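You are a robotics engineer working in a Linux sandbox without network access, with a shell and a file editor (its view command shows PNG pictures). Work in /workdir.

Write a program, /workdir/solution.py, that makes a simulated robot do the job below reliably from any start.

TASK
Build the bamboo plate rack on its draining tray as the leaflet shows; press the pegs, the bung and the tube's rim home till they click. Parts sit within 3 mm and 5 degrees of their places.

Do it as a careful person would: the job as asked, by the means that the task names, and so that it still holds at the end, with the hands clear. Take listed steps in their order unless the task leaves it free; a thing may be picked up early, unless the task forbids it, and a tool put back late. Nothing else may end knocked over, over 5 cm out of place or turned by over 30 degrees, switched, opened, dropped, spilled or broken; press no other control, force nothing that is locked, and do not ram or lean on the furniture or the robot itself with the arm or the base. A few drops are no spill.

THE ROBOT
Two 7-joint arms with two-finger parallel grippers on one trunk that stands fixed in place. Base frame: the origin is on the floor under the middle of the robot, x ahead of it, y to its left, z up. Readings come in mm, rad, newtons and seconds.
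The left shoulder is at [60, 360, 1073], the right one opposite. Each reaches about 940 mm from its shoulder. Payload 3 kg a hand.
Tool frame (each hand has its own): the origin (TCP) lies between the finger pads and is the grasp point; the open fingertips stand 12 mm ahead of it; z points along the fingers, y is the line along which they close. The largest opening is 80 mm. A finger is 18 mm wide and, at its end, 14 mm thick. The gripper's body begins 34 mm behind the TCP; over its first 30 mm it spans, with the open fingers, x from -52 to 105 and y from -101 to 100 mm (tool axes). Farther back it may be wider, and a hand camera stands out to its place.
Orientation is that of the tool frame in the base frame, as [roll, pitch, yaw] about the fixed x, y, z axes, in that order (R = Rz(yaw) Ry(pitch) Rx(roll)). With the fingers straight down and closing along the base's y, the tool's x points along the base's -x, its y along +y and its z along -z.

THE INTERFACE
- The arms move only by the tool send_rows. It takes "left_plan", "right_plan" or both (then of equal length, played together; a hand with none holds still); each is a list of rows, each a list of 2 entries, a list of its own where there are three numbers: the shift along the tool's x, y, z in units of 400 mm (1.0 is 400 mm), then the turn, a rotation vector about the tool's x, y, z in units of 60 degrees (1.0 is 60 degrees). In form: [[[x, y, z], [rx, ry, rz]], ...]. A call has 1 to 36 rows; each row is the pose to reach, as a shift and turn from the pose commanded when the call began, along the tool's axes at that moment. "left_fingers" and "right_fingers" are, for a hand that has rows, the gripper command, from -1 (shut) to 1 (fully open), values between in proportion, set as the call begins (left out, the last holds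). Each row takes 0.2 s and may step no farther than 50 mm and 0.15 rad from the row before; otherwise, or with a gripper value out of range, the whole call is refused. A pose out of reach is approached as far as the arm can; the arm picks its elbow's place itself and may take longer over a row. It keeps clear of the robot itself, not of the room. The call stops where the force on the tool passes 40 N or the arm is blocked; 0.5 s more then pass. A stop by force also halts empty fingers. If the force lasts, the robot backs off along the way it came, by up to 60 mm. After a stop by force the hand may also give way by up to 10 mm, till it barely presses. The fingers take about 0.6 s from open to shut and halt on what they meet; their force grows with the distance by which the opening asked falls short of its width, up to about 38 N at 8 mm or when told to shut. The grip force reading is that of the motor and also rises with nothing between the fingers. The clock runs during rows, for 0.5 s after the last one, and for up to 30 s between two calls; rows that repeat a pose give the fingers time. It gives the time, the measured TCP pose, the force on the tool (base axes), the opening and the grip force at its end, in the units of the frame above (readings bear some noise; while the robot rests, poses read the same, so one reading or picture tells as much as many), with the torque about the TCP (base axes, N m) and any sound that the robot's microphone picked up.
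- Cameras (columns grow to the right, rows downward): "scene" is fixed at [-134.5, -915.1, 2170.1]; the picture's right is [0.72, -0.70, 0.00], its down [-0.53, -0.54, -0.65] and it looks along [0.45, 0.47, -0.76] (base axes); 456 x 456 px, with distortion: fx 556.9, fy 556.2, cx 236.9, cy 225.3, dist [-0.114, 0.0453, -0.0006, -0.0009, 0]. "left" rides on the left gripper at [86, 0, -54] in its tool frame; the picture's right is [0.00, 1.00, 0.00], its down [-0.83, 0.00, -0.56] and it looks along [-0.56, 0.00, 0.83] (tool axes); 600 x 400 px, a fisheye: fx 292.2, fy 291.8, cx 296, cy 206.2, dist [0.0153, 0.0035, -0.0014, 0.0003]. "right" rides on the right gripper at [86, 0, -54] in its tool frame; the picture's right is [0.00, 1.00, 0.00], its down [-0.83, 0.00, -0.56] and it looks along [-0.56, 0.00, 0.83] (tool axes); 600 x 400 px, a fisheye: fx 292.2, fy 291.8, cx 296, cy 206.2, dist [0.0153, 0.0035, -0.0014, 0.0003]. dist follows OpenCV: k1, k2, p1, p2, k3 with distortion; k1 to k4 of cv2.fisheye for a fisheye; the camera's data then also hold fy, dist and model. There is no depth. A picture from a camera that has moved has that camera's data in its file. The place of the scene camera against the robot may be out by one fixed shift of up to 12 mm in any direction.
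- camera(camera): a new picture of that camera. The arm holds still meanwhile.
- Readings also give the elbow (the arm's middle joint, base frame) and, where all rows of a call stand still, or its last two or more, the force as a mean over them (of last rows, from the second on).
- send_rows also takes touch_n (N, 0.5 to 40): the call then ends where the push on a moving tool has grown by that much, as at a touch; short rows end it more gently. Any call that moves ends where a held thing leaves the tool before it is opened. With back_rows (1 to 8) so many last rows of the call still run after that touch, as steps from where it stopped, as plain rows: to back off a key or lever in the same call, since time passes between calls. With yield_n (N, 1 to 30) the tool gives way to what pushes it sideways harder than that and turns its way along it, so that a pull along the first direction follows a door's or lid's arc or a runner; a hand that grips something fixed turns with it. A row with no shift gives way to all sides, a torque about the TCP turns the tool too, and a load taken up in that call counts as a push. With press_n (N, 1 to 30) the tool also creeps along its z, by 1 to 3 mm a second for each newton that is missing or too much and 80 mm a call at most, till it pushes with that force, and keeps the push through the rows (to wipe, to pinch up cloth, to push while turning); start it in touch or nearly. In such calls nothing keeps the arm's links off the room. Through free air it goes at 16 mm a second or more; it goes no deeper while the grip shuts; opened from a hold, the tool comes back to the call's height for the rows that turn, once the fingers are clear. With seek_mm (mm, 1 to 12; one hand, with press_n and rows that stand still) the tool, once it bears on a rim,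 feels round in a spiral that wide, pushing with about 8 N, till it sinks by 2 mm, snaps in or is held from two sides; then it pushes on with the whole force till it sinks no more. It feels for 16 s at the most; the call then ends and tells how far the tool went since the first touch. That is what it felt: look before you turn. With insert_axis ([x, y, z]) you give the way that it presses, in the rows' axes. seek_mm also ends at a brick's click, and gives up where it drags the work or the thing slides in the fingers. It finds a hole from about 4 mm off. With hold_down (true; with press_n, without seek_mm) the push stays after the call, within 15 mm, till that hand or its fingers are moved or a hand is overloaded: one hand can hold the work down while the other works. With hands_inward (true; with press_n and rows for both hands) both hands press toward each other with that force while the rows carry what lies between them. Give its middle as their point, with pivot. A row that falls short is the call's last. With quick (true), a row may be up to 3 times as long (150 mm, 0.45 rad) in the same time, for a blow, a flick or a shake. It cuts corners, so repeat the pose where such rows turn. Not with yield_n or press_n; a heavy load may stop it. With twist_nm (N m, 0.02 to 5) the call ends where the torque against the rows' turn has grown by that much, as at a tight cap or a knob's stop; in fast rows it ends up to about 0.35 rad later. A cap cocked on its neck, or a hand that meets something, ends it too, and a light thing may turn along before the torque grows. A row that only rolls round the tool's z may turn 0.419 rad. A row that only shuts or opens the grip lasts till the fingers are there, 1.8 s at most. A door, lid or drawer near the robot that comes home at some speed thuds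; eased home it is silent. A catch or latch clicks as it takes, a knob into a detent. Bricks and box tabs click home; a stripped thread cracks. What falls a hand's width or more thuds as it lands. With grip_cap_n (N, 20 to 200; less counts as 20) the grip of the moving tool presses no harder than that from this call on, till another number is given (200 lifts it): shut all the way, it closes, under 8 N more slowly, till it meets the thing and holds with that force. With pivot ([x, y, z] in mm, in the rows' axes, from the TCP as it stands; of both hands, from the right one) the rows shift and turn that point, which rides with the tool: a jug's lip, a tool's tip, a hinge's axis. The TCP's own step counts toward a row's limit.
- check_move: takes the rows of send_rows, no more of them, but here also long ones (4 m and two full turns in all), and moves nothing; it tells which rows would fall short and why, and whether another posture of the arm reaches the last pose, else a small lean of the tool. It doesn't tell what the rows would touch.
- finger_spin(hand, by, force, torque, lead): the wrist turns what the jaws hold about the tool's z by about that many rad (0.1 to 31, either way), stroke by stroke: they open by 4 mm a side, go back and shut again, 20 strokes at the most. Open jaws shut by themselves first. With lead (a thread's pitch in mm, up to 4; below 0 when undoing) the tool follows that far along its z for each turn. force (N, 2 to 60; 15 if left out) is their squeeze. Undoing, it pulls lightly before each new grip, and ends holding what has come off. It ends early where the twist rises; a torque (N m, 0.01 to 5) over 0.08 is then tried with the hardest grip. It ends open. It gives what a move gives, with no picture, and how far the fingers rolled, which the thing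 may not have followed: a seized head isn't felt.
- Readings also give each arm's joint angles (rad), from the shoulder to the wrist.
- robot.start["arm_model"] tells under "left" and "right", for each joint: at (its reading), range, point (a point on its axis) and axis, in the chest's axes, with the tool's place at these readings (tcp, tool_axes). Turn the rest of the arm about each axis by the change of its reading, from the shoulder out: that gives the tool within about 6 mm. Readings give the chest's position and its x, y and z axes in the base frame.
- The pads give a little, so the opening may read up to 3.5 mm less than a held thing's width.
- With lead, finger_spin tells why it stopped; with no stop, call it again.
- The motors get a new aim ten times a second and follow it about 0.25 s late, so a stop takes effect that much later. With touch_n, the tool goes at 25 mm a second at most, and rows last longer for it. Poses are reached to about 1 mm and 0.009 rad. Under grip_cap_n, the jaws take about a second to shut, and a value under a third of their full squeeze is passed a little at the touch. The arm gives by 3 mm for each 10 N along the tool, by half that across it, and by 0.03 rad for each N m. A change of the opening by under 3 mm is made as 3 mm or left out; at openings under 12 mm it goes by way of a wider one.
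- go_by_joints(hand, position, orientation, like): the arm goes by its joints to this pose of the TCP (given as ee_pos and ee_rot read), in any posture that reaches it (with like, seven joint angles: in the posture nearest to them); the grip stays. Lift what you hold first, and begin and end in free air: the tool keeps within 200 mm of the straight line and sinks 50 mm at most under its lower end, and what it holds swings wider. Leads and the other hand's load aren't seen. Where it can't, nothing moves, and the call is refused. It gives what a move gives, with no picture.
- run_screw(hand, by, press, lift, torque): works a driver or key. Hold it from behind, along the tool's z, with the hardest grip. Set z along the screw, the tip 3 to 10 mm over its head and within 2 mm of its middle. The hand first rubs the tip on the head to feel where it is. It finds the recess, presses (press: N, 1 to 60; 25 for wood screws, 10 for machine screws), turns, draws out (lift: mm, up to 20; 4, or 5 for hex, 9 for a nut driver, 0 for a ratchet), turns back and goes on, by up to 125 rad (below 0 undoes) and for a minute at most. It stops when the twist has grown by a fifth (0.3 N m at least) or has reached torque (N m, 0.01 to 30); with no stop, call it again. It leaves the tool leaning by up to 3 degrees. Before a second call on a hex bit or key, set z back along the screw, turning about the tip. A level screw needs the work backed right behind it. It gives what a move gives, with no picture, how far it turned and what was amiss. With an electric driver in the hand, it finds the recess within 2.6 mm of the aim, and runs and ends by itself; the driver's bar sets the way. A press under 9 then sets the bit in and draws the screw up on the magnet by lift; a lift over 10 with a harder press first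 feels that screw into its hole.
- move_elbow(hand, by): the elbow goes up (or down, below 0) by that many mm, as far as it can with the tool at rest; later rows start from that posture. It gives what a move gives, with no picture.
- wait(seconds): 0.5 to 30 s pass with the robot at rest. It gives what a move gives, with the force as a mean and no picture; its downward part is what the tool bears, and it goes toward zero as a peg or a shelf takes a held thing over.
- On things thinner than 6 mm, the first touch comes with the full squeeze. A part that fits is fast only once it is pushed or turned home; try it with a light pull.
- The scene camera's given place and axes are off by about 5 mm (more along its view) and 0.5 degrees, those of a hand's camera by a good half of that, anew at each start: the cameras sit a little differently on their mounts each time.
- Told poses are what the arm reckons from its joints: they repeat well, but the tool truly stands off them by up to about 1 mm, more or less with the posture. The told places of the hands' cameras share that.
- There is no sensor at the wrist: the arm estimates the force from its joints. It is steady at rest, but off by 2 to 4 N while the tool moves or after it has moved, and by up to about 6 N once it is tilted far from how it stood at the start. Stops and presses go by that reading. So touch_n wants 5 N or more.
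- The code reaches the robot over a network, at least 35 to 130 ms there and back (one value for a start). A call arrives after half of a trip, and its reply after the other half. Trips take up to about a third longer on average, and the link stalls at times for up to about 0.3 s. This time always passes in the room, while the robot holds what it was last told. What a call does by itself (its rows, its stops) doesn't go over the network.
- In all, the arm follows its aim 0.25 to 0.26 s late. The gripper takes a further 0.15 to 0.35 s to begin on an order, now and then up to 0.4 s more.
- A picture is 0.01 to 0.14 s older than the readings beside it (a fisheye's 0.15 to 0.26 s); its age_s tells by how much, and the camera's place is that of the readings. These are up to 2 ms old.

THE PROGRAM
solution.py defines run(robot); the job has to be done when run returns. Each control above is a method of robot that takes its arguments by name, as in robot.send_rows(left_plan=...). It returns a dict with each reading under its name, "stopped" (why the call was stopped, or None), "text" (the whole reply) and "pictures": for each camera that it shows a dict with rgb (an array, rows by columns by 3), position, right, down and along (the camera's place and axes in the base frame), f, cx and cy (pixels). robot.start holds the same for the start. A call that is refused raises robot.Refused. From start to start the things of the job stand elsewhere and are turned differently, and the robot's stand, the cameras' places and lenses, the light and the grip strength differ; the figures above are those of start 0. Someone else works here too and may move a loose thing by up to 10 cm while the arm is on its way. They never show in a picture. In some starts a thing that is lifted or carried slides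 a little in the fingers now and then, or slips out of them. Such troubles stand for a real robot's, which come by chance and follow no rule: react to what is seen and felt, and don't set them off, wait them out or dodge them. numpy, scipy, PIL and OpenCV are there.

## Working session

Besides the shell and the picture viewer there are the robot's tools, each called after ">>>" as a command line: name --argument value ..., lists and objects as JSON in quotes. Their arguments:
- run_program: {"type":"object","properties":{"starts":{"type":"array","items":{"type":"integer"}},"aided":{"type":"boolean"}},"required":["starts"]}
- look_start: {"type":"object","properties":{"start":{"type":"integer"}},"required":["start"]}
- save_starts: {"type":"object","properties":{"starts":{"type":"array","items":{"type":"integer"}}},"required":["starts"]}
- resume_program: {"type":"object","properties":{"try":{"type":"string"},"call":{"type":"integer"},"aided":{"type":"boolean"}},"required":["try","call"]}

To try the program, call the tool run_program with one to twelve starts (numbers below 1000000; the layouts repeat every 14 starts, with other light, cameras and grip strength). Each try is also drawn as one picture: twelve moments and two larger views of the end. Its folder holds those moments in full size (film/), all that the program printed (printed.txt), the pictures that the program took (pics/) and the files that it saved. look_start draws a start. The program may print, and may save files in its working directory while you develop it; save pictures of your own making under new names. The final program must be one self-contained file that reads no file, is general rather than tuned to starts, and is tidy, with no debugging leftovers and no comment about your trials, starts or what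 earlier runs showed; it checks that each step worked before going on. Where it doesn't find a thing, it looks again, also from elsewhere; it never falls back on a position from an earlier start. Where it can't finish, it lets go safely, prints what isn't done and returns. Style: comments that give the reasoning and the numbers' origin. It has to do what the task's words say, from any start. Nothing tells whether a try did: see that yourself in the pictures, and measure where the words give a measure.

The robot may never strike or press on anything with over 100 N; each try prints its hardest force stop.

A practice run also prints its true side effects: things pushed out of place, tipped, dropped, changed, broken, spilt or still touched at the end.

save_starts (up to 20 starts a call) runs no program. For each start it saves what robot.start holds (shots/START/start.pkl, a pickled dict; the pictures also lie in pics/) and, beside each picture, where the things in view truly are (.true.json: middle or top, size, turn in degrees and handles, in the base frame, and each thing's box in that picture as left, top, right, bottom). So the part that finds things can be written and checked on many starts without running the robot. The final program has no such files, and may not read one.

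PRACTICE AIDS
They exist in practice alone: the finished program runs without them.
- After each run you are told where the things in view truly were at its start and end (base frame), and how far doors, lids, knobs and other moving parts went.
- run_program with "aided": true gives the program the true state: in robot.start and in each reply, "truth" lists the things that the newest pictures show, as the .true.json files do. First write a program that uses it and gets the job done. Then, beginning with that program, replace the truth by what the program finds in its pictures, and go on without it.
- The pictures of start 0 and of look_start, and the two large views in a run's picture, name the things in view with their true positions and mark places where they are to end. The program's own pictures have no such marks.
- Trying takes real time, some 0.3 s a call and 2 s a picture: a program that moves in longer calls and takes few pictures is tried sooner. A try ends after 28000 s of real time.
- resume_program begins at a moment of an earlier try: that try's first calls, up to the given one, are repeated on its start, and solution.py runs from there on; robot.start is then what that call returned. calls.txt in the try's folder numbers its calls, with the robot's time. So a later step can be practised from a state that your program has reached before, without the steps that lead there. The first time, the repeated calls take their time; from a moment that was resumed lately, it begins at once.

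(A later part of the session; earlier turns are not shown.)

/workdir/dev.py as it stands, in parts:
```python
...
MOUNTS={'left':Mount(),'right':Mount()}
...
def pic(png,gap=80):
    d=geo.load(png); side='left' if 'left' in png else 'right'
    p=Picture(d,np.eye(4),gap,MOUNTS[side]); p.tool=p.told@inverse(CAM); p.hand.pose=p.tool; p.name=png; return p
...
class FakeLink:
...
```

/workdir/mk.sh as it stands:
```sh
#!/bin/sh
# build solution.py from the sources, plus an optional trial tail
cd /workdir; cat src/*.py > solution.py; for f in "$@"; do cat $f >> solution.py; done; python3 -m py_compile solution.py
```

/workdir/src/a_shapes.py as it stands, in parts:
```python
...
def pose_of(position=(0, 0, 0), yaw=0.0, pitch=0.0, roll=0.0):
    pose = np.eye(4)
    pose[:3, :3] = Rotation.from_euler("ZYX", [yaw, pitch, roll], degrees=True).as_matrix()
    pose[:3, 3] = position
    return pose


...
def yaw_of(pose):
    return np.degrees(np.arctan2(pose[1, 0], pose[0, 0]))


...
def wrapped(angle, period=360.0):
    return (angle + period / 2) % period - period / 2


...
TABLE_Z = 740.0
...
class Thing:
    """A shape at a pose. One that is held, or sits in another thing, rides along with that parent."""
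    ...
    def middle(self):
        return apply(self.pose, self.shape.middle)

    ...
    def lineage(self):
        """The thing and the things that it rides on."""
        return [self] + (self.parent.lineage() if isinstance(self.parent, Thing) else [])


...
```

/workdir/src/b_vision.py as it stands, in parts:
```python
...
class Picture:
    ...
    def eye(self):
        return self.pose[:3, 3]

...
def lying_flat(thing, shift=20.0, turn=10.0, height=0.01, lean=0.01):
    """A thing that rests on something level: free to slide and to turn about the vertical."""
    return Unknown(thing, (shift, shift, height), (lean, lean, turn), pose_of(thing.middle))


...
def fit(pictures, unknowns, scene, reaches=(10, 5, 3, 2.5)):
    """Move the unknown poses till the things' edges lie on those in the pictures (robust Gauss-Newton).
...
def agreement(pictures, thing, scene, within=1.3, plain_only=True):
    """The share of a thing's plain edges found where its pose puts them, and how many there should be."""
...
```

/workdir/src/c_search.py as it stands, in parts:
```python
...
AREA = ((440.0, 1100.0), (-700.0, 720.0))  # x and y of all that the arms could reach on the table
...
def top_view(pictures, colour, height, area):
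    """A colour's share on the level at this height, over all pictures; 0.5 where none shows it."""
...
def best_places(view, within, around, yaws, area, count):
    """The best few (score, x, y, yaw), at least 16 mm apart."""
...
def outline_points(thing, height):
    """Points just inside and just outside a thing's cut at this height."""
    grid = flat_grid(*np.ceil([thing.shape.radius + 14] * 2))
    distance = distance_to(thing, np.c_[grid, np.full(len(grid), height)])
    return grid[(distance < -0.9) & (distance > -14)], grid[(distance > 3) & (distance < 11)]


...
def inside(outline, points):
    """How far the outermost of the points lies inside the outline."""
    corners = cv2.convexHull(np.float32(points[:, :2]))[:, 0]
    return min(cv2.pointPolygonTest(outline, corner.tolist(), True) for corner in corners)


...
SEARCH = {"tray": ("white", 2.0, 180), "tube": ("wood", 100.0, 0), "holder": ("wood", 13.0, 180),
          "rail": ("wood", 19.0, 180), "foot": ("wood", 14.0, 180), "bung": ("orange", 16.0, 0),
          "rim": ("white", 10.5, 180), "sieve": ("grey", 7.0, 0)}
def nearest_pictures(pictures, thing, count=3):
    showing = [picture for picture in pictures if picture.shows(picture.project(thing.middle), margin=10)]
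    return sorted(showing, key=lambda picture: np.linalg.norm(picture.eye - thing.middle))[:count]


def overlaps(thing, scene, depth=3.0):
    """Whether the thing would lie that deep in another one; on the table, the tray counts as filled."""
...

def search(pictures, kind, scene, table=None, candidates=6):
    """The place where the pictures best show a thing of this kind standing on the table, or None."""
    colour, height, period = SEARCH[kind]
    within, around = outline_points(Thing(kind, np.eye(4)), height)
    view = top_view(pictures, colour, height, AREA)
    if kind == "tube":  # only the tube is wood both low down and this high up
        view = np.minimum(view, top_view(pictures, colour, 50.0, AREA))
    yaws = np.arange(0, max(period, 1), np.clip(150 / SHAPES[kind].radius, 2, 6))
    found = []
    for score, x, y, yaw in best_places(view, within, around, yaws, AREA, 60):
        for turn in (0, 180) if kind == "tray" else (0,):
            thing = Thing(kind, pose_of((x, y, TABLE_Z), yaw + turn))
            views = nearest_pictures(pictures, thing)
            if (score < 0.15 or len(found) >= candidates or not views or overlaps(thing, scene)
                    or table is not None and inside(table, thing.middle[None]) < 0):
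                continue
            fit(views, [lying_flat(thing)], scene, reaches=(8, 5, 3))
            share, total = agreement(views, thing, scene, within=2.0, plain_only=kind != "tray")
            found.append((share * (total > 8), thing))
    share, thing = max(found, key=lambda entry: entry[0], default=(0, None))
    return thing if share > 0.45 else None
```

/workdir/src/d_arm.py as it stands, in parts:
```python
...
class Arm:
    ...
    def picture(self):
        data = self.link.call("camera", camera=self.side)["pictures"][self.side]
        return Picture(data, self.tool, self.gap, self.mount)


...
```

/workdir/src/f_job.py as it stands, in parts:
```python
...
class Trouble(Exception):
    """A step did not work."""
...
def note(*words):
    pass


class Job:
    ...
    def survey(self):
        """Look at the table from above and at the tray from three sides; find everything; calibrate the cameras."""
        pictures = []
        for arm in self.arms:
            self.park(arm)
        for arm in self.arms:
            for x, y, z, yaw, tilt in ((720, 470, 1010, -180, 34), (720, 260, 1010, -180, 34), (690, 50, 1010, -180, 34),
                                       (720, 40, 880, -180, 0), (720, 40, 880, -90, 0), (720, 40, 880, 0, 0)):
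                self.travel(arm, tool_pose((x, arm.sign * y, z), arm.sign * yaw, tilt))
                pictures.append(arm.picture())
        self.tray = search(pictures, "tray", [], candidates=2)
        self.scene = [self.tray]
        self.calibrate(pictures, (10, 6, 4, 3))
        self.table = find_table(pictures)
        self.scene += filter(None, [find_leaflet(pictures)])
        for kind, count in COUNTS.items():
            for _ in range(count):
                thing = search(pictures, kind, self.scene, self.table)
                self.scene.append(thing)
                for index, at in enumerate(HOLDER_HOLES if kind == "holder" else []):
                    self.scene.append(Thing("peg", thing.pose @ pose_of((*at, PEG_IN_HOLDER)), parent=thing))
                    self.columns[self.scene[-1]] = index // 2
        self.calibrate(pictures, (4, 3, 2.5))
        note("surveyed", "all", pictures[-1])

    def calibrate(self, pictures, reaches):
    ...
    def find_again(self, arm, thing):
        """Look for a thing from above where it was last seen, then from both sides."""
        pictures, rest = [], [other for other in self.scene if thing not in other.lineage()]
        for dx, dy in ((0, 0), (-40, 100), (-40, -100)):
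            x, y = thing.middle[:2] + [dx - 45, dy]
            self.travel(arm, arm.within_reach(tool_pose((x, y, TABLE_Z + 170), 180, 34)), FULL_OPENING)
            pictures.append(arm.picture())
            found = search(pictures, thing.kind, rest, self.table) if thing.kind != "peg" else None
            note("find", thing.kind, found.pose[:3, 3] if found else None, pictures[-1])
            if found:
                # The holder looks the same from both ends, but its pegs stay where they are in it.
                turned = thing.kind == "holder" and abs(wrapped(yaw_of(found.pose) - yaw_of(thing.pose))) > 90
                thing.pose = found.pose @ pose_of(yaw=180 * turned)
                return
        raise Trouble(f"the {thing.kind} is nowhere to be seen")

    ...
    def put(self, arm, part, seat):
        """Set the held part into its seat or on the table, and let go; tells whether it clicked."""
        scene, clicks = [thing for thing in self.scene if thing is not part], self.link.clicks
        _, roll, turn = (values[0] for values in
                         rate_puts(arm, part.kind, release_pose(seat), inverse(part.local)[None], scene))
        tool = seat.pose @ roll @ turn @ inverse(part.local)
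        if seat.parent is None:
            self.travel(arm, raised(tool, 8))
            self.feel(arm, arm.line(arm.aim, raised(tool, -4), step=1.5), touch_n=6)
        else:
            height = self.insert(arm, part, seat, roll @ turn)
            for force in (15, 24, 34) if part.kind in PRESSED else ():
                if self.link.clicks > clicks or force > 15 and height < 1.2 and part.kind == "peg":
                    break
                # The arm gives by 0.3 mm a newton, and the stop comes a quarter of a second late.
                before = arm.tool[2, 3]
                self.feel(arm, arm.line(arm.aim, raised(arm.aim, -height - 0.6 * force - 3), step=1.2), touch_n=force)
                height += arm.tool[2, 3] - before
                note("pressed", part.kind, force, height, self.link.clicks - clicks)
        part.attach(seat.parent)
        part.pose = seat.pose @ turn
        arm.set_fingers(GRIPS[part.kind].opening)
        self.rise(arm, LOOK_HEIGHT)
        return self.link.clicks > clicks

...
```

```bash
cd /workdir && ./lg 022_start3 170 | head -230; ls runs/022_start3 runs/022_start3/film
```

```text
surveyed all pic29
plan bung right 0.04 [74.97 -0. 0. ] [0. 0. 21.5] True
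refit bung ([-0.06 -0.49 -0. ] [0. 0. -2.77]) 1.00 42.03 pic31
gripped 20.00 ([0.33 0.04 -0. ] [0.09 0.11 -0.03])
refit tray ([-0.56 1.4 0. ] [0. -0. -0.07]) 0.95 130.87 pic37
sight bung ([1.44 2.46 0.07] [0.1 0.06 0. ]) ([-0.09 -0.14 -0. ] [0. -0. -0.01]) (0.90 28.19) (0.93 134.93) pic37
ready ([0.21 0.18 -10.05] [-0.08 -0.2 0.05])
 #39 t92.6 send r n12 {'touch_n': 7} p[714.5 -185.7 766.6] F[-0.5 -0.1 1.5] q3=-0.14 gap20.7 row 12: TOUCH
lowered bung 2.15 ([0.19 0.37 2.16] [0.22 0.03 -0.05])
 #40 t94.9 send r n12 {'touch_n': 15} p[714.7 -185.5 766.6] F[-1. -0.5 1.8] q3=-0.15 gap20.7 row 8: TOUCH
pressed bung 15 2.15 0
 #41 t98.0 send r n17 {'touch_n': 24} p[714.4 -185.2 765.6] F[-1.1 -0.3 1.7] q3=-0.14 gap20.5 heard: snap | row 13: TOUCH
pressed bung 24 1.15 1
refit tray ([0.08 0.55 0. ] [0. -0. 0.16]) 1.00 186.62 pic44
placed bung 0.75 ([-0.45 0.59 -0.07] [-0.04 0.09 -0. ]) (0.94 39.26) pic44
plan foot left 0.00 [1.63 0. -0. ] [0. 0. 22.5] True
refit foot ([0. 0. 0.] [0. 0. 0.]) 0.00 126.82 pic47
find foot [671.57 385.67 740. ] pic50
plan foot left 0.00 [5.98 -0. 0. ] [0. 0. 22.5] True
refit foot ([-0.5 1.46 -0. ] [-0. 0. 0.05]) 0.71 126.91 pic53
gripped 19.40 ([0.1 0.25 -0.1 ] [0.09 -0.29 0.15])
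refit tray ([-1.15 -3.48 -0. ] [-0. 0. 0.]) 1.00 59.65 pic59
sight foot ([0.24 0.91 -1.7 ] [0.49 0.47 -0.11]) ([0.11 -0.02 0. ] [0. -0. 0.11]) (0.90 79.95) (0.98 59.63) pic59
ready ([-0.58 -0.44 -7.9 ] [-0.39 0.24 -0.3 ])
 #61 t142.8 send l n10 {'touch_n': 7} p[754. 73.9 769.5] F[1.1 -0.3 -0.2] q3=-0.20 gap19.4 row 10: TOUCH
lowered foot 1.71 ([1.58 0.38 1.71] [0.21 -0.16 0.19])
 #62 t160.2 send l n4 {'seek_mm': 2, 'press_n': 9} p[752.8 73.8 765.7] F[1.1 -1. 6.1] q3=-0.18 gap19.4 the left went: [-1.4, 0.5, -0.7]
sought foot -2.09 ([0.43 0.29 -2.09] [0.09 -0.27 -0.21])
refit tray ([-0.75 -0.35 -0. ] [-0. -0. 0.05]) 1.00 97.20 pic65
placed foot 2.89 ([0.43 0.15 -1.38] [-0.16 -1.05 -0.36]) (0.92 112.48) pic65
plan foot left 0.19 [-172.87 34. -0. ] [-15. 0. 25.48] True
refit foot ([-1.12 -1. 0. ] [0. -0. -0.03]) 0.75 127.93 pic68
gripped 19.40 ([0.08 0.01 0.03] [0.1 -0.02 -0.01])
refit tray ([1.52 -0.42 -0. ] [-0. 0. -0.03]) 0.99 115.63 pic74
sight foot ([0.44 -0.53 -0.73] [-0.03 -0.48 -0.03]) ([0.11 -0.1 -0. ] [0. 0. -0.]) (0.88 77.86) (0.96 116.64) pic74
ready ([4.92 -0.27 -7.69] [-0.14 0.03 0.17])
lowered foot -0.57 ([0.6 -0.25 -0.47] [-0.03 -0.37 -0.22])
refit tray ([0.19 0.25 0. ] [0. 0.01 -0.03]) 0.99 131.05 pic79
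placed foot 1.56 ([0.33 -0.53 0.03] [-0.16 -1.02 -0.1 ]) (0.98 135.96) pic79
plan rail left 0.96 [-17.49 -0. 0. ] [75. -0. 18.] True
refit rail ([2.24 -0.5 -0. ] [0. -0. -0.04]) 0.96 251.05 pic82
gripped 22.00 ([-0.3 0.4 -0.2] [-0.26 -0.12 -0.02])
refit tray ([-1.17 0.48 -0. ] [0. -0. 0.04]) 0.78 116.10 pic88
sight rail ([-2.86 0.79 -0.98] [0.01 -0.23 -0.08]) ([-0.32 0.18 -0. ] [-0. -0. 0.]) (0.86 70.81) (0.48 115.12) pic88
ready ([0.21 1.58 -17.2 ] [-0.01 -0.19 0.23])
 #90 t212.1 send l n18 {'touch_n': 7} p[791.2 58.5 782.9] F[2.4 -0.3 0.5] q3=-0.02 gap21.8 row 12: TOUCH
lowered rail 9.47 ([0.1 -0.33 9.55] [0.04 0.07 -0.24])
 #91 t229.2 send l n4 {'seek_mm': 2, 'press_n': 9} p[792.7 59.8 778.6] F[-0.9 -0.6 0.2] q3=-0.01 gap22.0 the left went: [1.5, 1.6, -4.4]
sought rail 5.17 ([1.36 -2.59 4.83] [0.04 -0.13 0.6 ])
refit tray ([-1.28 3.02 -0. ] [0. -0. 0.8]) 0.82 123.85 pic94
sight rail ([-0.12 -0.79 0.44] [0.14 0.27 0.11]) ([0.28 0.24 -0. ] [-0. -0. -0.13]) (0.85 66.68) (0.75 117.21) pic94
ready ([0.01 2.51 -16.65] [0.13 -0.32 0.53])
 #96 t235.9 send l n18 {'touch_n': 7} p[793. 59.2 783. ] F[0.8 0.4 0.3] q3=0.00 gap21.8 row 12: TOUCH
lowered rail 9.73 ([-0.91 -0.75 9.9 ] [0.18 0.19 -0.43])
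 #97 t242.8 send l n4 {'seek_mm': 3, 'press_n': 9} p[790.7 59.2 775.1] F[1. -0.4 1.5] q3=0.00 gap22.0 the left went: [-2.5, 0.1, -7.8] | row 4: SANK
sought rail 1.83 ([-0.8 2.05 2.49] [0.01 0.35 -0.24])
refit tray ([0.1 -3.49 -0. ] [0. -0. -0.11]) 0.49 113.63 pic100
sight rail ([-0.17 0.32 -1.53] [0.03 -0.86 0.13]) ([0.18 -3.33 -0. ] [0. 0. -0.08]) (0.84 69.99) (0.47 114.62) pic100
ready ([-0.19 2.03 -15.88] [-0.13 0.13 -0.12])
 #102 t249.8 send l n18 {'touch_n': 7} p[789.9 60. 783.2] F[1.8 0.4 -0.4] q3=0.01 gap21.8 row 12: TOUCH
lowered rail 9.51 ([-0.08 -1.37 9.27] [-0.25 -0.13 0.13])
 #103 t256.4 send l n4 {'seek_mm': 4, 'press_n': 9} p[789.3 59.3 774. ] F[1.5 0.9 1.1] q3=0.02 gap21.8 the left went: [-0.9, -0.2, -9.1] | row 4: SANK
sought rail 0.31 ([-0.87 0.54 0.75] [0.33 0.28 0.04])
refit tray ([-0.17 -1. -0. ] [0. -0. 0.14]) 0.61 133.65 pic106
placed rail 0.80 ([-0.2 0.57 -0. ] [-0.04 -0.01 -0.1 ]) (0.89 209.66) pic106
plan rail left 1.61 [11.41 -0. -6. ] [-75. 0. 18.] True
refit rail ([-2.45 0.23 -0. ] [0. 0. -0.04]) 0.87 251.34 pic109
gripped 22.00 ([-0.27 -0.11 0.17] [0.22 0.21 -0.15])
refit tray ([-0.65 0.31 -0. ] [-0. -0. 0.37]) 0.62 125.33 pic115
sight rail ([2.88 -0.55 -0.09] [-0.16 0.17 0.31]) ([0.1 0.51 -0. ] [0. -0. -0.05]) (0.88 69.64) (0.60 138.30) pic115
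ready ([-0.05 -0.01 -16.32] [-0.28 -0.04 -0.09])
 #117 t282.0 send l n18 {'touch_n': 7} p[715.1 54.8 780.2] F[-0.1 -0.1 0.4] q3=0.08 gap22.0 row 12: TOUCH
lowered rail 9.02 ([-0.16 -0.32 8.92] [0.16 0.07 -0.37])
 #118 t299.1 send l n4 {'seek_mm': 2, 'press_n': 9} p[711. 55.6 773.1] F[2. 0.7 5.9] q3=0.09 gap22.0 the left went: [-4.1, 1.2, -6.9]
sought rail 1.92 ([-1.18 -3.99 2.21] [0.56 -0.22 -0.2 ])
refit tray ([-1.15 7.37 0. ] [0. 0. 0.6]) 0.44 112.62 pic121
sight rail ([-1.96 -0.36 -0.18] [0.01 0.78 -0.05]) ([-0.21 2.21 0. ] [-0. 0. 0.61]) (0.83 69.54) (0.36 127.82) pic121
ready ([0.03 -0.39 -16.38] [0.13 -0.06 -0.29])
 #123 t305.6 send l n18 {'touch_n': 7} p[717.1 53.3 780.5] F[0.4 -0.4 1.2] q3=0.11 gap22.0 row 10: TOUCH
lowered rail 10.18 ([0.22 0.65 11.09] [0.11 -0.69 0.24])
 #124 t314.1 send l n4 {'seek_mm': 3, 'press_n': 9} p[712.1 55.6 771.2] F[0.9 -0.9 1.4] q3=0.10 gap22.0 the left went: [-5.7, 2.3, -8.8] | row 4: SANK
sought rail 0.88 ([-2.83 -4.18 0.35] [0.17 0.4 0.18])
refit tray ([-2.24 -4.22 -0. ] [-0. 0. 0.16]) 0.64 116.94 pic127
placed rail 0.96 ([0.51 -0.04 -0.67] [-0.13 -0.03 -0.14]) (0.77 210.01) pic127
plan peg right 0.10 [118.74 20. 0. ] [0. 0. 70.35] True
refit holder ([0.34 0.55 -0. ] [0. -0. 0.07]) 0.93 121.25 pic131
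gripped 12.10 ([0.06 0.05 -0.35] [-0.09 -0.52 -0. ])
refit tray ([1.02 2.61 0. ] [-0. -0. -0.19]) 0.96 233.36 pic137
sight peg ([0.51 1.24 -0. ] [0.25 0.07 -0. ]) ([0.62 0.08 -0. ] [0. 0. 0.28]) (0.83 17.76) (0.95 240.46) pic137
ready ([3.86 -0.72 -13.81] [-0.04 0.23 -0.26])
 #139 t344.1 send r n16 {'touch_n': 7} p[788.6 58.5 845.8] F[-0.2 -0.5 0.6] q3=0.34 gap12.1 row 8: TOUCH
lowered peg 11.11 ([-0.22 -0.61 11.11] [0.17 0.08 0.25])
 #140 t347.8 send r n4 {'seek_mm': 2, 'press_n': 9} p[789.4 57.6 834.8] F[-0.2 -0.6 1.3] q3=0.34 gap12.1 the right went: [0.3, -0.7, -10.9] | row 4: SANK
sought peg 0.11 ([0.26 0.29 0.11] [0.01 0.08 0.18])
 #141 t350.7 send r n11 {'touch_n': 15} p[790.2 58. 834.8] F[0. -1. 0.5] q3=0.34 gap12.1 row 11: TOUCH
pressed peg 15 0.11 0
refit tray ([0.52 0.6 -0. ] [-0. -0. 0.03]) 0.96 242.08 pic144
placed peg 0.59 ([-0.54 -0.23 0.01] [-0.35 0.32 -0. ]) (0.78 26.29) pic144
PEG 4 4 False
plan peg right 0.11 [185.37 26.99 0.01] [0. 0. 70.78] True
refit tray ([0.94 0.16 -0. ] [-0. -0. -0.04]) 0.88 179.82 pic146
gripped 12.40 ([-0.1 -0.04 0.1 ] [-0.12 -0. -0.25])
refit tray ([0.14 -1.1 0. ] [-0. -0. -0.1]) 0.97 150.48 pic152
sight peg ([-1.27 -1.21 -0. ] [-0.12 -0.11 0. ]) ([0.27 -0.76 0. ] [0. 0. 0.12]) (0.76 19.30) (0.97 151.18) pic152
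ready ([6.17 -0.1 -12.87] [0.11 -0. 0.2 ])
 #154 t369.8 send r n16 {'touch_n': 7} p[802.4 -88. 845.4] F[-1.2 0. 0. ] q3=-0.09 gap12.2 row 8: TOUCH
lowered peg 10.77 ([-0.38 -0.36 10.77] [-0.15 0.13 -0.13])
 #155 t381.1 send r n4 {'seek_mm': 2, 'press_n': 9} p[801.1 -88. 835.3] F[-0.5 0.6 0.7] q3=-0.09 gap12.2 the right went: [-0.6, 0.0, -6.6] | heard: snap | row 4: SANK
sought peg 0.67 ([0.56 -0.13 0.68] [0.15 0.42 0.33])
refit tray ([0.06 -0.22 0. ] [-0. -0. -0.]) 1.00 157.76 pic158
placed peg 1.60 ([0.93 0.03 0.42] [0.39 0.38 -0. ]) (0.97 15.16) pic158
PEG 4 0 True
plan peg right 0.11 [163.81 27. 0. ] [0. 0. 70.78] True
refit holder ([-0.28 0.57 -0. ] [-0. -0. -0.12]) 0.93 79.04 pic160
gripped 12.20 ([0.32 0.07 0.13] [-0.16 -0.19 -0.09])
refit tray ([0.43 0.07 -0. ] [0. -0. -0.05]) 0.94 146.55 pic167
sight peg ([0.07 0.55 -0. ] [-0.06 -0.1 -0. ]) ([0.08 0.32 -0. ] [-0. 0. -0.2]) (1.00 6.91) (0.88 147.04) pic167
ready ([6.44 0.24 -13.04] [0.31 0.2 -0.2 ])
 #169 t404.9 send r n16 {'touch_n': 7} p[790.3 56.7 840.5] F[-1.5 -2. 1.2] q3=0.21 gap12.2 row 13: TOUCH
lowered peg 5.75 ([0.01 -0.07 5.74] [-0.18 0.2 -0.19])
 #170 t408.8 send r n15 {'touch_n': 15} p[791.3 57.5 834.6] F[-0.6 -0.2 0.6] q3=0.21 gap12.2 heard: snap | row 15: TOUCH
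pressed peg 15 -0.15 1
refit tray ([0.49 0.16 0. ] [0. -0. 0.04]) 0.86 187.14 pic173
placed peg 0.96 ([-0.25 0.2 -0.51] [0.3 -0.37 -0. ]) (0.80 21.29) pic173
PEG 0 4 True
plan peg right 0.64 [-31.32 20. -0. ] [0. 0. 70.35] True
refit holder ([1.08 -1.1 -0. ] [-0. 0. -0.02]) 1.00 163.78 pic176
gripped 12.10 ([-0.76 -0.13 -0.33] [0.08 -0.12 0.04])
refit tray ([0.16 -0.15 0. ] [0. -0. -0.02]) 0.85 208.30 pic183
sight peg ([1.82 -0.35 -0.01] [-0.02 0.41 -0. ]) ([0.39 0.21 -0. ] [0. 0. 0.07]) (0.95 9.18) (0.84 209.54) pic183
ready ([4.79 -0.02 -13.74] [0.15 0.14 -0.09])
 #185 t442.6 send r n16 {'touch_n': 7} p[789.7 20.4 845.2] F[-2. -0.3 -0.5] q3=0.28 gap12.1 row 9: TOUCH
lowered peg 10.85 ([0.02 0.2 10.85] [0.1 -0.05 0.14])
 #186 t445.3 send r n4 {'seek_mm': 2, 'press_n': 9} p[789.5 20.3 839.5] F[-0.6 0. 0.3] q3=0.28 gap12.1 the right went: [-0.4, -0.2, -5.9] | row 4: SANK
sought peg 5.15 ([0.09 0.17 5.17] [0.1 -0.29 0.21])
 #187 t448.8 send r n15 {'touch_n': 15} p[790.2 21. 834.2] F[-1.6 -0.9 0.8] q3=0.27 gap12.1 heard: snap | row 15: TOUCH
pressed peg 15 -0.15 1
refit tray ([0.45 0.47 -0. ] [-0. -0. -0.07]) 0.93 268.84 pic190
placed peg 0.55 ([0.34 0.24 -0.2 ] [0.45 -0.01 0. ]) (0.74 23.51) pic190
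PEG 1 3 True
plan peg right 0.55 [-61.33 20. -0. ] [0. 0. 70.35] True
refit holder ([-0.1 -0.57 -0. ] [-0. 0. 0.13]) 1.00 184.30 pic193
gripped 12.10 ([-0.34 0.25 -0.5 ] [0.14 -0. 0.18])
refit tray ([0.86 -0.38 -0. ] [-0. -0. -0.13]) 0.90 184.37 pic201
sight peg ([0.87 -1.46 -0.02] [0.31 0.41 0. ]) ([1.26 0.04 -0. ] [0. 0. 0.28]) (0.68 13.13) (0.91 190.00) pic201
ready ([5.06 0.04 -13.31] [-0.1 -0.08 -0.16])
 #203 t484.2 send r n16 {'touch_n': 7} p[794.1 -14.6 839.9] F[-1. -0.6 -0.5] q3=0.28 gap12.1 row 14: TOUCH
lowered peg 5.24 ([-0.35 -0.03 5.24] [-0.05 0.17 0. ])
 #204 t487.2 send r n15 {'touch_n': 15} p[795.4 -14.1 834.5] F[-1.3 -1.4 0. ] q3=0.27 gap12.1 heard: snap | row 12: TOUCH
pressed peg 15 -0.16 1
refit tray ([0.26 0.05 -0. ] [-0. -0. 0.02]) 0.96 268.85 pic207
placed peg 1.02 ([0.29 -0.22 -0.35] [0.41 0.17 0. ]) (0.85 24.91) pic207
PEG 2 2 True
plan peg right 0.43 [118.8 20. -0. ] [0. 0. 70.35] True
refit holder ([-1.64 0.47 -0. ] [0. -0. 0.15]) 0.94 261.08 pic209
gripped 12.10 ([-0.16 0.71 0.42] [0.03 -0.12 -0.14])
refit tray ([1.18 -0.95 -0. ] [-0. -0. -0.12]) 0.99 170.80 pic215
sight peg ([-0.58 -0.59 -0.01] [-0.29 -0.02 0. ]) ([0.58 -0.56 -0. ] [0. 0. 0.07]) (1.00 18.03) (0.97 162.97) pic215
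ready ([4.76 0.4 -13.6 ] [0.2 -0.35 -0.07])
 #217 t510.3 send r n16 {'touch_n': 7} p[799.5 -50.8 839.8] F[-1.2 -1.5 0.1] q3=0.05 gap12.1 row 13: TOUCH
lowered peg 5.91 ([-0.01 -0.08 5.9 ] [0.18 -0.12 0.11])
 #218 t513.9 send r n15 {'touch_n': 15} p[799.9 -50.5 834.1] F[-1.8 -0.4 1.1] q3=0.05 gap12.1 heard: snap | row 15: TOUCH
pressed peg 15 0.21 1
refit tray ([0.31 -0.45 -0. ] [-0. -0. -0.05]) 1.00 165.23 pic221
placed peg 0.90 ([-0.25 -0.34 -0. ] [0.23 -0.27 0. ]) (1.00 17.31) pic221
PEG 3 1 True
plan peg right 0.00 [-61.05 -0. -0. ] [0. 0. 68.] True
refit holder ([0.64 -0.53 -0. ] [-0. -0. 0.05]) 1.00 232.25 pic224
gripped 12.10 ([-0. -0.44 -0.11] [0.21 -0.11 0.11])
refit tray ([-0.56 -0.01 0. ] [-0. 0. 0.26]) 0.95 122.62 pic231
sight peg ([1.48 1.55 -0.03] [0.17 0.25 0. ]) ([0.37 -0.19 0. ] [0. 0. 0.04]) (0.69 19.34) (0.88 126.61) pic231
ready ([0.55 -0.27 -13.42] [0.11 -0.11 0.1 ])
lowered peg -0.28 ([0.01 0.13 -0.28] [0.16 0. -0.1 ])
 #234 t545.9 send r n10 {'touch_n': 15} p[714.8 52.3 831.9] F[-2.6 -1.4 -0.8] q3=0.08 gap12.1 row 10: TOUCH
pressed peg 15 -0.18 0
refit tray ([0.04 -0.06 -0. ] [0. 0. -0.]) 0.98 124.28 pic237
placed peg 0.55 ([0.29 0.1 -0.33] [0.35 -0.08 0. ]) (0.76 21.69) pic237
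PEG 0 0 False
plan peg right 0.00 [-39.47 -0.01 -0.04] [0. 0. 68.] True
refit tray ([-0.33 -0.2 0. ] [-0. 0. -0.38]) 0.98 265.01 pic239
gripped 12.10 ([-0.54 -0.37 0.14] [0.05 -0.11 -0.05])
refit tray ([-0.58 -0.4 0. ] [-0. -0. -0.23]) 0.99 173.09 pic245
sight peg ([-0.95 -0.3 -0.16] [0.77 -1.52 -0. ]) ([-0.14 0.48 0. ] [0. -0. 0.37]) (0.74 18.19) (0.98 172.14) pic245
ready ([0.05 -0.01 -13.93] [-0.06 0.1 0.14])
 #247 t567.6 send r n15 {'touch_n': 7} p[729.1 -95.7 837.1] F[-1.2 -0.6 0.1] q3=-0.15 gap12.1 row 13: TOUCH
lowered peg 5.13 ([0.05 -0.17 5.13] [-0.12 0.03 -0.14])
 #248 t571.1 send r n15 {'touch_n': 15} p[730. -95.4 831.6] F[-1.4 0. 0.4] q3=-0.15 gap12.2 heard: snap | row 15: TOUCH
pressed peg 15 -0.37 1
refit tray ([0.58 0.2 0. ] [-0. -0. 0.01]) 0.99 185.90 pic251
placed peg 1.54 ([0.3 0.45 0.77] [-0.33 0.48 0. ]) (0.44 21.47) pic251
PEG 0 4 True
plan peg right 0.00 [164. -0. 0.] [0. 0. 68.] True
refit holder ([-0.32 -0.7 -0. ] [-0. 0. -0.08]) 0.98 184.80 pic254
gripped 12.20 ([0.4 -0.39 0.09] [-0.02 0.11 0.02])
refit tray ([-0.09 0.41 0. ] [-0. 0. 0.07]) 0.97 202.40 pic261
sight peg ([2.17 0.48 0.03] [-0.12 0.09 0. ]) ([-0.52 -0.36 0. ] [0. 0. 0.07]) (0.83 27.73) (0.97 213.77) pic261
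ready ([-0.4 0.04 -14.2 ] [-0.11 0.21 -0.07])
 #263 t602.6 send r n16 {'touch_n': 7} p[712.2 52.2 836.7] F[-1.6 -0.5 -1.8] q3=-0.18 gap12.2 row 13: TOUCH
lowered peg 4.90 ([0.2 0.57 4.89] [0.11 0.21 0.07])
 #264 t606.1 send r n15 {'touch_n': 15} p[712.7 52.5 831.4] F[-1.5 0.1 -0.4] q3=-0.18 gap12.4 heard: snap | row 15: TOUCH
pressed peg 15 -0.40 1
refit tray ([0.17 0.46 0. ] [0. 0. 0.04]) 0.97 204.36 pic267
placed peg 0.97 ([0.24 -0.9 -0.27] [-0.28 -0.01 0. ]) (0.75 28.26) pic267
PEG 4 0 True
plan peg right 0.00 [163.92 0. -0. ] [0. 0. 68.] True
refit holder ([-0.23 0.26 -0. ] [-0. 0. -0.2]) 0.98 223.86 pic270
gripped 12.20 ([-0.04 0.23 -0.01] [-0.03 -0.12 0.33])
refit tray ([0.61 0.53 -0. ] [0. -0. 0.21]) 0.99 87.92 pic277
sight peg ([1.99 -1.16 -0.01] [0.51 -0.3 0. ]) ([1.31 -0.24 -0. ] [-0. 0. -0.26]) (0.88 19.52) (0.83 88.92) pic277
ready ([0.15 0.49 -13.53] [0.13 0.18 0.13])
 #279 t635.2 send r n15 {'touch_n': 7} p[715.5 13.3 837.7] F[-1.6 0.5 -0.1] q3=0.13 gap12.2 row 12: TOUCH
lowered peg 5.73 ([-0.01 0.17 5.72] [-0.02 0.18 -0.13])
 #280 t638.8 send r n15 {'touch_n': 15} p[716.2 13.4 831.9] F[-0.7 0.8 0.3] q3=0.14 gap12.4 heard: snap | row 15: TOUCH
pressed peg 15 -0.07 1
refit tray ([0.08 0.05 0. ] [-0. 0. -0.15]) 0.97 110.37 pic283
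placed peg 0.65 ([0.17 0.31 0.26] [-0.08 0.18 -0. ]) (0.70 13.44) pic283
PEG 3 1 True
plan peg right 0.00 [163.72 0. -0. ] [0. 0. 68.] True
refit holder ([-0.24 0.06 -0. ] [-0. 0. 0.01]) 0.95 321.93 pic285
gripped 12.20 ([0.85 0.36 0.29] [-0.03 0.05 -0.17])
refit tray ([-0.17 -0.43 -0. ] [-0. 0. -0.02]) 0.98 100.07 pic292
sight peg ([1.85 -1.25 -0.06] [0.23 -0.76 -0. ]) ([0.92 -0.08 0. ] [-0. 0. 0.04]) (0.75 29.60) (0.96 99.08) pic292
ready ([0.52 -0.3 -14.21] [-0.28 -0.17 0.21])
 #294 t664.4 send r n16 {'touch_n': 7} p[719.1 -24.5 842.5] F[-0.4 -0.1 -0.1] q3=0.18 gap12.2 row 9: TOUCH
lowered peg 10.72 ([0.11 0.06 10.72] [0.28 -0.17 -0.22])
 #295 t677.0 send r n4 {'seek_mm': 2, 'press_n': 9} p[717.7 -25. 832.1] F[0.1 1.1 -0.9] q3=0.18 gap12.2 the right went: [-1.8, -0.8, -6.3] | heard: snap | row 4: SANK
sought peg 0.32 ([-0.73 0.29 0.35] [-0.42 -0.34 -0.32])
refit tray ([1.25 0.12 -0. ] [0. -0. 0.05]) 0.99 112.45 pic298
placed peg 2.10 ([0.44 0.88 0.64] [-0.61 0.39 -0. ]) (0.92 18.04) pic298
PEG 2 2 True
runs/022_start3:
calls.txt
film
film.png
log.txt
pics
printed.txt
shots.pkl
solution.py

runs/022_start3/film:
00_0s.png
01_25s.png
02_53s.png
03_106s.png
04_140s.png
05_189s.png
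06_243s.png
07_316s.png
08_402s.png
09_527s.png
10_651s.png
11_793s.png
```

```bash
cd /workdir && ./lg 022_start3 170 | tail -n +231; cat runs/022_start3/printed.txt | tail -30
```

```text
plan peg right 0.00 [163.73 0. -0. ] [0. 0. 68.] True
refit holder ([0.19 0.19 -0. ] [-0. 0. 0.02]) 0.99 312.28 pic300
gripped 12.40 ([0.62 -0.45 0.39] [-0.21 0.11 0.08])
refit tray ([0.35 0.62 -0. ] [0. -0. 0.06]) 0.96 123.95 pic307
sight peg ([2.18 -1.12 -0.02] [0.81 -0.37 -0. ]) ([-0.26 -0.63 -0. ] [0. 0. 0.11]) (0.75 31.37) (0.96 125.96) pic307
ready ([-0.15 -0.46 -13.66] [-0.16 -0.01 -0.08])
 #309 t702.3 send r n15 {'touch_n': 7} p[722. -62.1 842.5] F[-1.2 0.4 -0.7] q3=0.21 gap12.2 row 7: TOUCH
lowered peg 10.86 ([0.32 0.01 10.85] [0.16 -0.01 0.08])
 #310 t705.0 send r n4 {'seek_mm': 2, 'press_n': 9} p[721.8 -62.1 836.3] F[-1. 0. -0.2] q3=0.21 gap12.2 the right went: [-0.6, -0.1, -6.0] | row 4: SANK
sought peg 4.66 ([0.24 0.19 4.65] [0.16 -0.01 0.08])
 #311 t708.3 send r n14 {'touch_n': 15} p[722.7 -61.4 831.3] F[-1.4 -0.6 0.6] q3=0.21 gap12.4 heard: snap | row 13: TOUCH
pressed peg 15 -0.34 1
refit tray ([-0.02 0.47 0. ] [0. -0. 0.01]) 0.98 135.23 pic314
placed peg 0.77 ([0.27 0.68 0.23] [0.22 0.22 -0. ]) (0.71 31.13) pic314
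PEG 1 3 True
plan sieve right 0.00 [0.01 -0. 0. ] [0. 0. 16.] True
refit sieve ([-1.72 0.3 -0. ] [0. 0. -1.9]) 0.91 85.01 pic316
gripped 52.40 ([-0.61 -0.33 -0.6 ] [-0.09 -0. 0.1 ])
refit tray ([-1.34 -0.55 0. ] [0. 0. 0.03]) 0.98 106.31 pic322
sight sieve ([-2.51 -1.45 -0.11] [-0.27 0.12 -0. ]) ([0.16 -0.1 0. ] [0. -0. -0.05]) (0.40 62.78) (0.95 106.36) pic322
ready ([0.11 0.12 -5.42] [0.05 0.25 0.17])
lowered sieve 1.52 ([-0.58 -0.53 1.53] [-0.16 0.14 -0.17])
refit tray ([0.16 0.58 0. ] [0. -0. 0.13]) 0.99 147.21 pic327
placed sieve 1.13 ([-0.69 -0.72 -0.38] [-0.16 0.25 -0. ]) (0.00 0.00) pic327
plan tube right 0.06 [148.69 20. -0. ] [0. 0. 94.35] True
refit tube ([-0.16 -0.97 -0. ] [0. 0. 1.22]) 0.88 99.98 pic329
gripped 53.30 ([0.13 0.52 0.21] [0.03 -0.12 -0.01])
refit tray ([0.42 0.86 0. ] [-0. -0. 0.02]) 0.99 92.66 pic335
sight tube ([-0.48 1.69 -0.07] [0.29 0.35 0. ]) ([0.4 0.09 0. ] [-0. -0. 0.03]) (0.48 60.61) (1.00 89.42) pic335
ready ([4.52 -0.39 -11.49] [-0.12 -0.03 0.01])
lowered tube 0.15 ([0.38 0.3 0.15] [-0.08 0.08 -0.16])
refit tray ([-0.21 -0.43 0. ] [-0. 0. 0.15]) 0.91 120.72 pic340
placed tube 1.28 ([0.22 0.27 -1. ] [-0.01 0.2 -0. ]) (0.63 60.47) pic340
plan rim right 0.00 [11.1 0. 0. ] [0. 0. 14.] True
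refit rim ([-1.58 0.11 -0. ] [-0. 0. 0.08]) 1.00 163.21 pic343
gripped 58.90 ([0.03 -0.2 0.4 ] [-0.02 -0.06 0.14])
refit tray ([-1.22 0.05 0. ] [-0. -0. 0.03]) 0.87 138.61 pic349
sight rim ([-2.02 -1.73 -0.01] [-0.16 -0.48 -0.1 ]) ([0.75 -0.05 -0. ] [-0. 0. -0.04]) (0.85 119.94) (0.92 127.37) pic349
ready ([-0.44 0.09 -11.34] [0.11 0.06 -0.12])
 #351 t779.0 send r n13 {'touch_n': 7} p[806.8 -173.8 863.8] F[-1.7 0. 1.2] q3=0.26 gap58.9 row 11: TOUCH
lowered rim 1.64 ([0.2 -0.45 1.64] [-0.11 -0.06 0.12])
 #352 t781.5 send r n12 {'touch_n': 15} p[807.1 -173.8 863.7] F[-1. -0.7 1.7] q3=0.26 gap58.9 row 10: TOUCH
pressed rim 15 1.54 0
 #353 t785.1 send r n16 {'touch_n': 24} p[807.7 -173.5 862.3] F[-1.9 -1. 2.3] q3=0.26 gap58.9 heard: snap | row 15: TOUCH
pressed rim 24 0.14 1
refit tray ([0.12 0.12 -0. ] [0.01 -0. -0.17]) 0.94 154.23 pic356
placed rim 0.39 ([0.12 0.21 0.13] [0.02 0.26 -0.03]) (0.92 125.91) pic356
DONE
```

View /workdir/runs/022_start3/film.png

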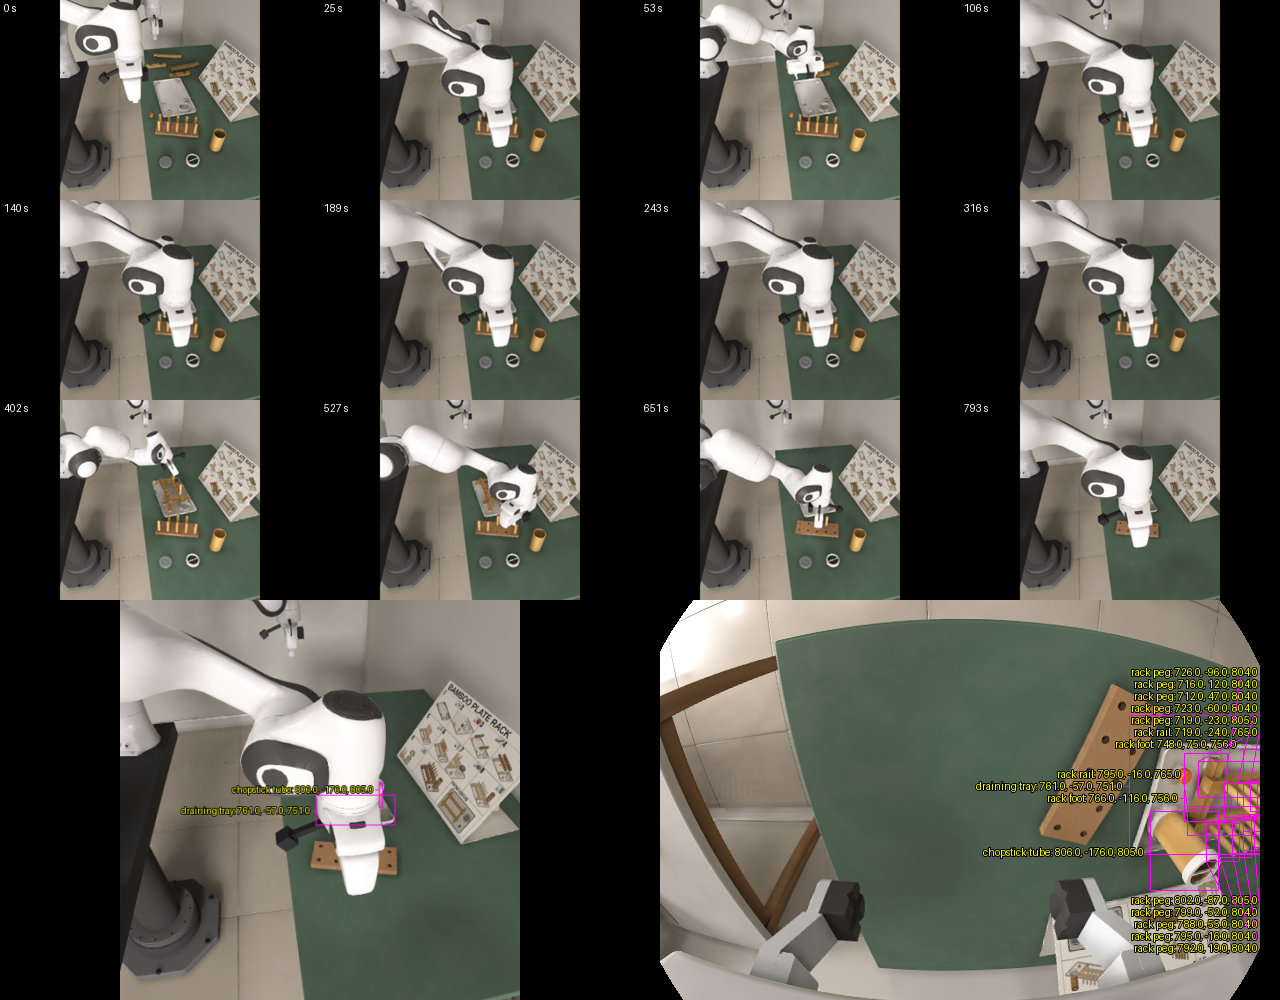

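```bash
cd /workdir && python3 - <<'E'
import re
p='src/c_search.py'; s=open(p).read()
i=s.index('def search(pictures, kind')
s=s[:i]+'''def search(pictures, thing, scene, table=None, candidates=6):
    """Move a thing, with what sits in it, to where the pictures show it standing on the table; tells whether they do."""
    colour, height, period = SEARCH[thing.kind]
    others = [other for other in scene if thing not in other.lineage()]
    within, around = outline_points(Thing(thing.kind, np.eye(4)), height)
    view = top_view(pictures, colour, height, AREA)
    if thing.kind == "tube":  # only the tube is wood both low down and this high up
        view = np.minimum(view, top_view(pictures, colour, 50.0, AREA))
    yaws = np.arange(0, max(period, 1), np.clip(150 / thing.shape.radius, 2, 6))
    before, found = thing.pose, []
    for score, x, y, yaw in best_places(view, within, around, yaws, AREA, 60):
        # The holder looks the same from both ends, so it is taken to be turned as little as possible.
        yaw = yaw_of(before) + wrapped(yaw - yaw_of(before), 180)
        for turn in (0, 180) if thing.kind == "tray" else (0,):
            thing.pose = pose_of((x, y, TABLE_Z), yaw + turn)
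            views = nearest_pictures(pictures, thing)
            if (score < 0.15 or len(found) >= candidates or not views or overlaps(thing, others)
                    or table is not None and inside(table, thing.middle[None]) < 0):
                continue
            fit(views, [lying_flat(thing)], scene, reaches=(8, 5, 3))
            share, total = agreement(views, thing, scene, within=2.0, plain_only=thing.kind != "tray")
            found.append((share * (total > 8), thing.pose))
    share, pose = max(found, key=lambda entry: entry[0], default=(0, None))
    note("search", thing.kind, [entry[0] for entry in found])
    thing.pose = pose if share > 0.45 else before
    return share > 0.45
'''
open(p,'w').write(s)
p='src/f_job.py'; s=open(p).read()
s=s.replace('''        self.tray = search(pictures, "tray", [], candidates=2)
        self.scene = [self.tray]
''','''        self.tray = Thing("tray", np.eye(4))
        self.scene = [self.tray]
        search(pictures, self.tray, self.scene, candidates=2)
''')
s=s.replace('''                thing = search(pictures, kind, self.scene, self.table)
                self.scene.append(thing)
''','''                thing = Thing(kind, np.eye(4))
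                self.scene.append(thing)
''')
s=s.replace('''                    self.columns[self.scene[-1]] = index // 2
''','''                    self.columns[self.scene[-1]] = index // 2
                if not search(pictures, thing, self.scene, self.table):
                    raise Trouble(f"no {kind}")
''')
s=s.replace('''        pictures, rest = [], [other for other in self.scene if thing not in other.lineage()]
''','''        pictures = []
''')
s=s.replace('''            found = search(pictures, thing.kind, rest, self.table) if thing.kind != "peg" else None
            note("find", thing.kind, found.pose[:3, 3] if found else None, pictures[-1])
            if found:
                # The holder looks the same from both ends, but its pegs stay where they are in it.
                turned = thing.kind == "holder" and abs(wrapped(yaw_of(found.pose) - yaw_of(thing.pose))) > 90
                thing.pose = found.pose @ pose_of(yaw=180 * turned)
                return
''','''            found = thing.kind != "peg" and search(pictures, thing, self.scene, self.table)
            note("find", thing.kind, found, thing.pose[:3, 3], pictures[-1])
            if found:
                return
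''')
s=s.replace('''                if self.link.clicks > clicks or force > 15 and height < 1.2 and part.kind == "peg":''','''                if force > 15 and (self.link.clicks > clicks or height < 1.2 and part.kind == "peg"):''')
open(p,'w').write(s)
E
./mk.sh tmp/log.py; cat py; ls runs | tail -5; ls runs/022_start0/pics | head -30; head -20 runs/022_start0/calls.txt
```

```text
#!/bin/sh
cd /workdir; PYTHONPATH=$PYTHONPATH:/workdir exec python3 "$@"
021_start1
022_start0
022_start2
022_start3
022_start4
000_left.json
000_left.png
000_right.json
000_right.png
000_scene.json
000_scene.png
007_left.json
007_left.png
009_left.json
009_left.png
012_left.json
012_left.png
014_left.json
014_left.png
017_left.json
017_left.png
019_left.json
019_left.png
025_right.json
025_right.png
027_right.json
027_right.png
030_right.json
030_right.png
032_right.json
032_right.png
035_right.json
035_right.png
037_right.json
037_right.png
1 3.6 s send_rows
2 6.3 s send_rows
3 10.9 s send_rows
4 13.2 s send_rows
5 13.3 s camera
6 15.9 s send_rows
7 15.9 s camera
8 18.5 s send_rows
9 18.6 s camera
10 21.9 s send_rows
11 22.0 s camera
12 25.8 s send_rows
13 25.8 s camera
14 29.6 s send_rows
15 29.7 s camera
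16 34.0 s send_rows
17 38.7 s send_rows
18 41.0 s send_rows
19 41.1 s camera
20 43.7 s send_rows
```

```bash
cd /workdir && python3 - <<'E'
p='src/f_job.py'; s=open(p).read()
s=s.replace('''                pictures.append(arm.picture())
        self.tray = Thing''','''                pictures.append(arm.picture())
        self.take_stock(pictures)

    def take_stock(self, pictures):
        self.tray = Thing''')
open(p,'w').write(s)
E
cat > tmp/t_survey.py <<'E'
from dev import *
import dev,time
def survey_of(run,verbose=True):
    folder=sorted(glob.glob(f'/workdir/runs/{run}*'))[0]
    pngs=sorted([f for f in glob.glob(folder+'/pics/*.png') if '/000_' not in f],key=lambda f:int(os.path.basename(f).split('_')[0]))[:12]
    job=Job(FakeLink().robot)
    for a in job.arms: MOUNTS[a.side]=a.mount
    ps=[pic(f) for f in pngs]
    dev.note=(lambda *w: print(*[np.round(x,2) if isinstance(x,list) else x for x in w if not isinstance(x,Picture)])) if verbose else (lambda *w:None)
    t=time.time()
    try: job.take_stock(ps)
    except Trouble as e: print('TROUBLE',e)
    print(run,'%.1fs'%(time.time()-t))
    return job,ps
if __name__=='__main__':
    for r in sys.argv[1:]: survey_of(r)
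E
./py tmp/t_survey.py 022_start0 022_start2 022_start4 022_start3
```

```text
search tray [0.35 0.49]
search tube [0.83 0.22 0.16 0.15 0.12 0.23]
search holder [0.83 0.17 0.09 0.02 0.07 0.1 ]
search rail [0.55 0.45 0.31 0.35 0.13 0.  ]
search rail [0.45 0.31 0.35 0.13 0.   0.  ]
search foot [0.86 0.92 0.07 0.07 0.04 0.18]
search foot [0.86 0.07 0.07 0.04 0.18 0.  ]
search bung [0.9 0.  0.  0.  0.  0. ]
search rim [0.78 0.   0.23 0.   0.28]
search sieve [0.72 0.   0.   0.   0.   0.  ]
surveyed all
022_start0 23.0s
search tray [0.8  0.59]
search tube [0.93 0.17 0.12 0.21 0.   0.14]
search holder [1.   0.05 0.22 0.1  0.03 0.  ]
search rail [0.73 0.88 0.29 0.29 0.   0.1 ]
search rail [0.73 0.29 0.29 0.   0.09 0.22]
search foot [0.74 0.98 0.02 0.03 0.12 0.11]
search foot [0.74 0.02 0.03 0.12 0.11 0.  ]
search bung [0.86 0.   0.   0.   0.  ]
search rim [0.66 0.16 0.32]
search sieve [0.48 0.   0.12 0.   0.  ]
surveyed all
022_start2 23.0s
search tray [0.47 0.46]
search tube [0.63 0.08 0.16 0.12 0.16 0.  ]
search holder [0.69 0.29 0.17 0.05 0.15 0.09]
search rail [0.82 0.54 0.15 0.33 0.28 0.21]
search rail [0.54 0.15 0.33 0.28 0.21 0.  ]
search foot [0.76 0.89 0.   0.13 0.   0.02]
search foot [0.76 0.   0.13 0.   0.02 0.  ]
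search bung [0.7 0.  0.  0.  0. ]
search rim [0.64]
search sieve [0.6  0.12 0.11 0.   0.07 0.06]
surveyed all
022_start4 21.7s
search tray [0.55 0.39]
search tube [0.81 0.18 0.18]
search holder [0.94 0.1  0.07 0.08 0.05 0.03]
search rail [0.7  0.52 0.41 0.39 0.2  0.26]
search rail [0.52 0.41 0.39 0.2  0.26 0.  ]
search foot [0.6  0.93 0.11 0.01 0.06 0.  ]
search foot [0.6  0.11 0.01 0.06 0.   0.04]
search bung [0.98 0.   0.   0.  ]
search rim [0.88 0.23]
search sieve [0.69 0.   0.   0.06 0.04 0.  ]
surveyed all
022_start3 20.3s
```

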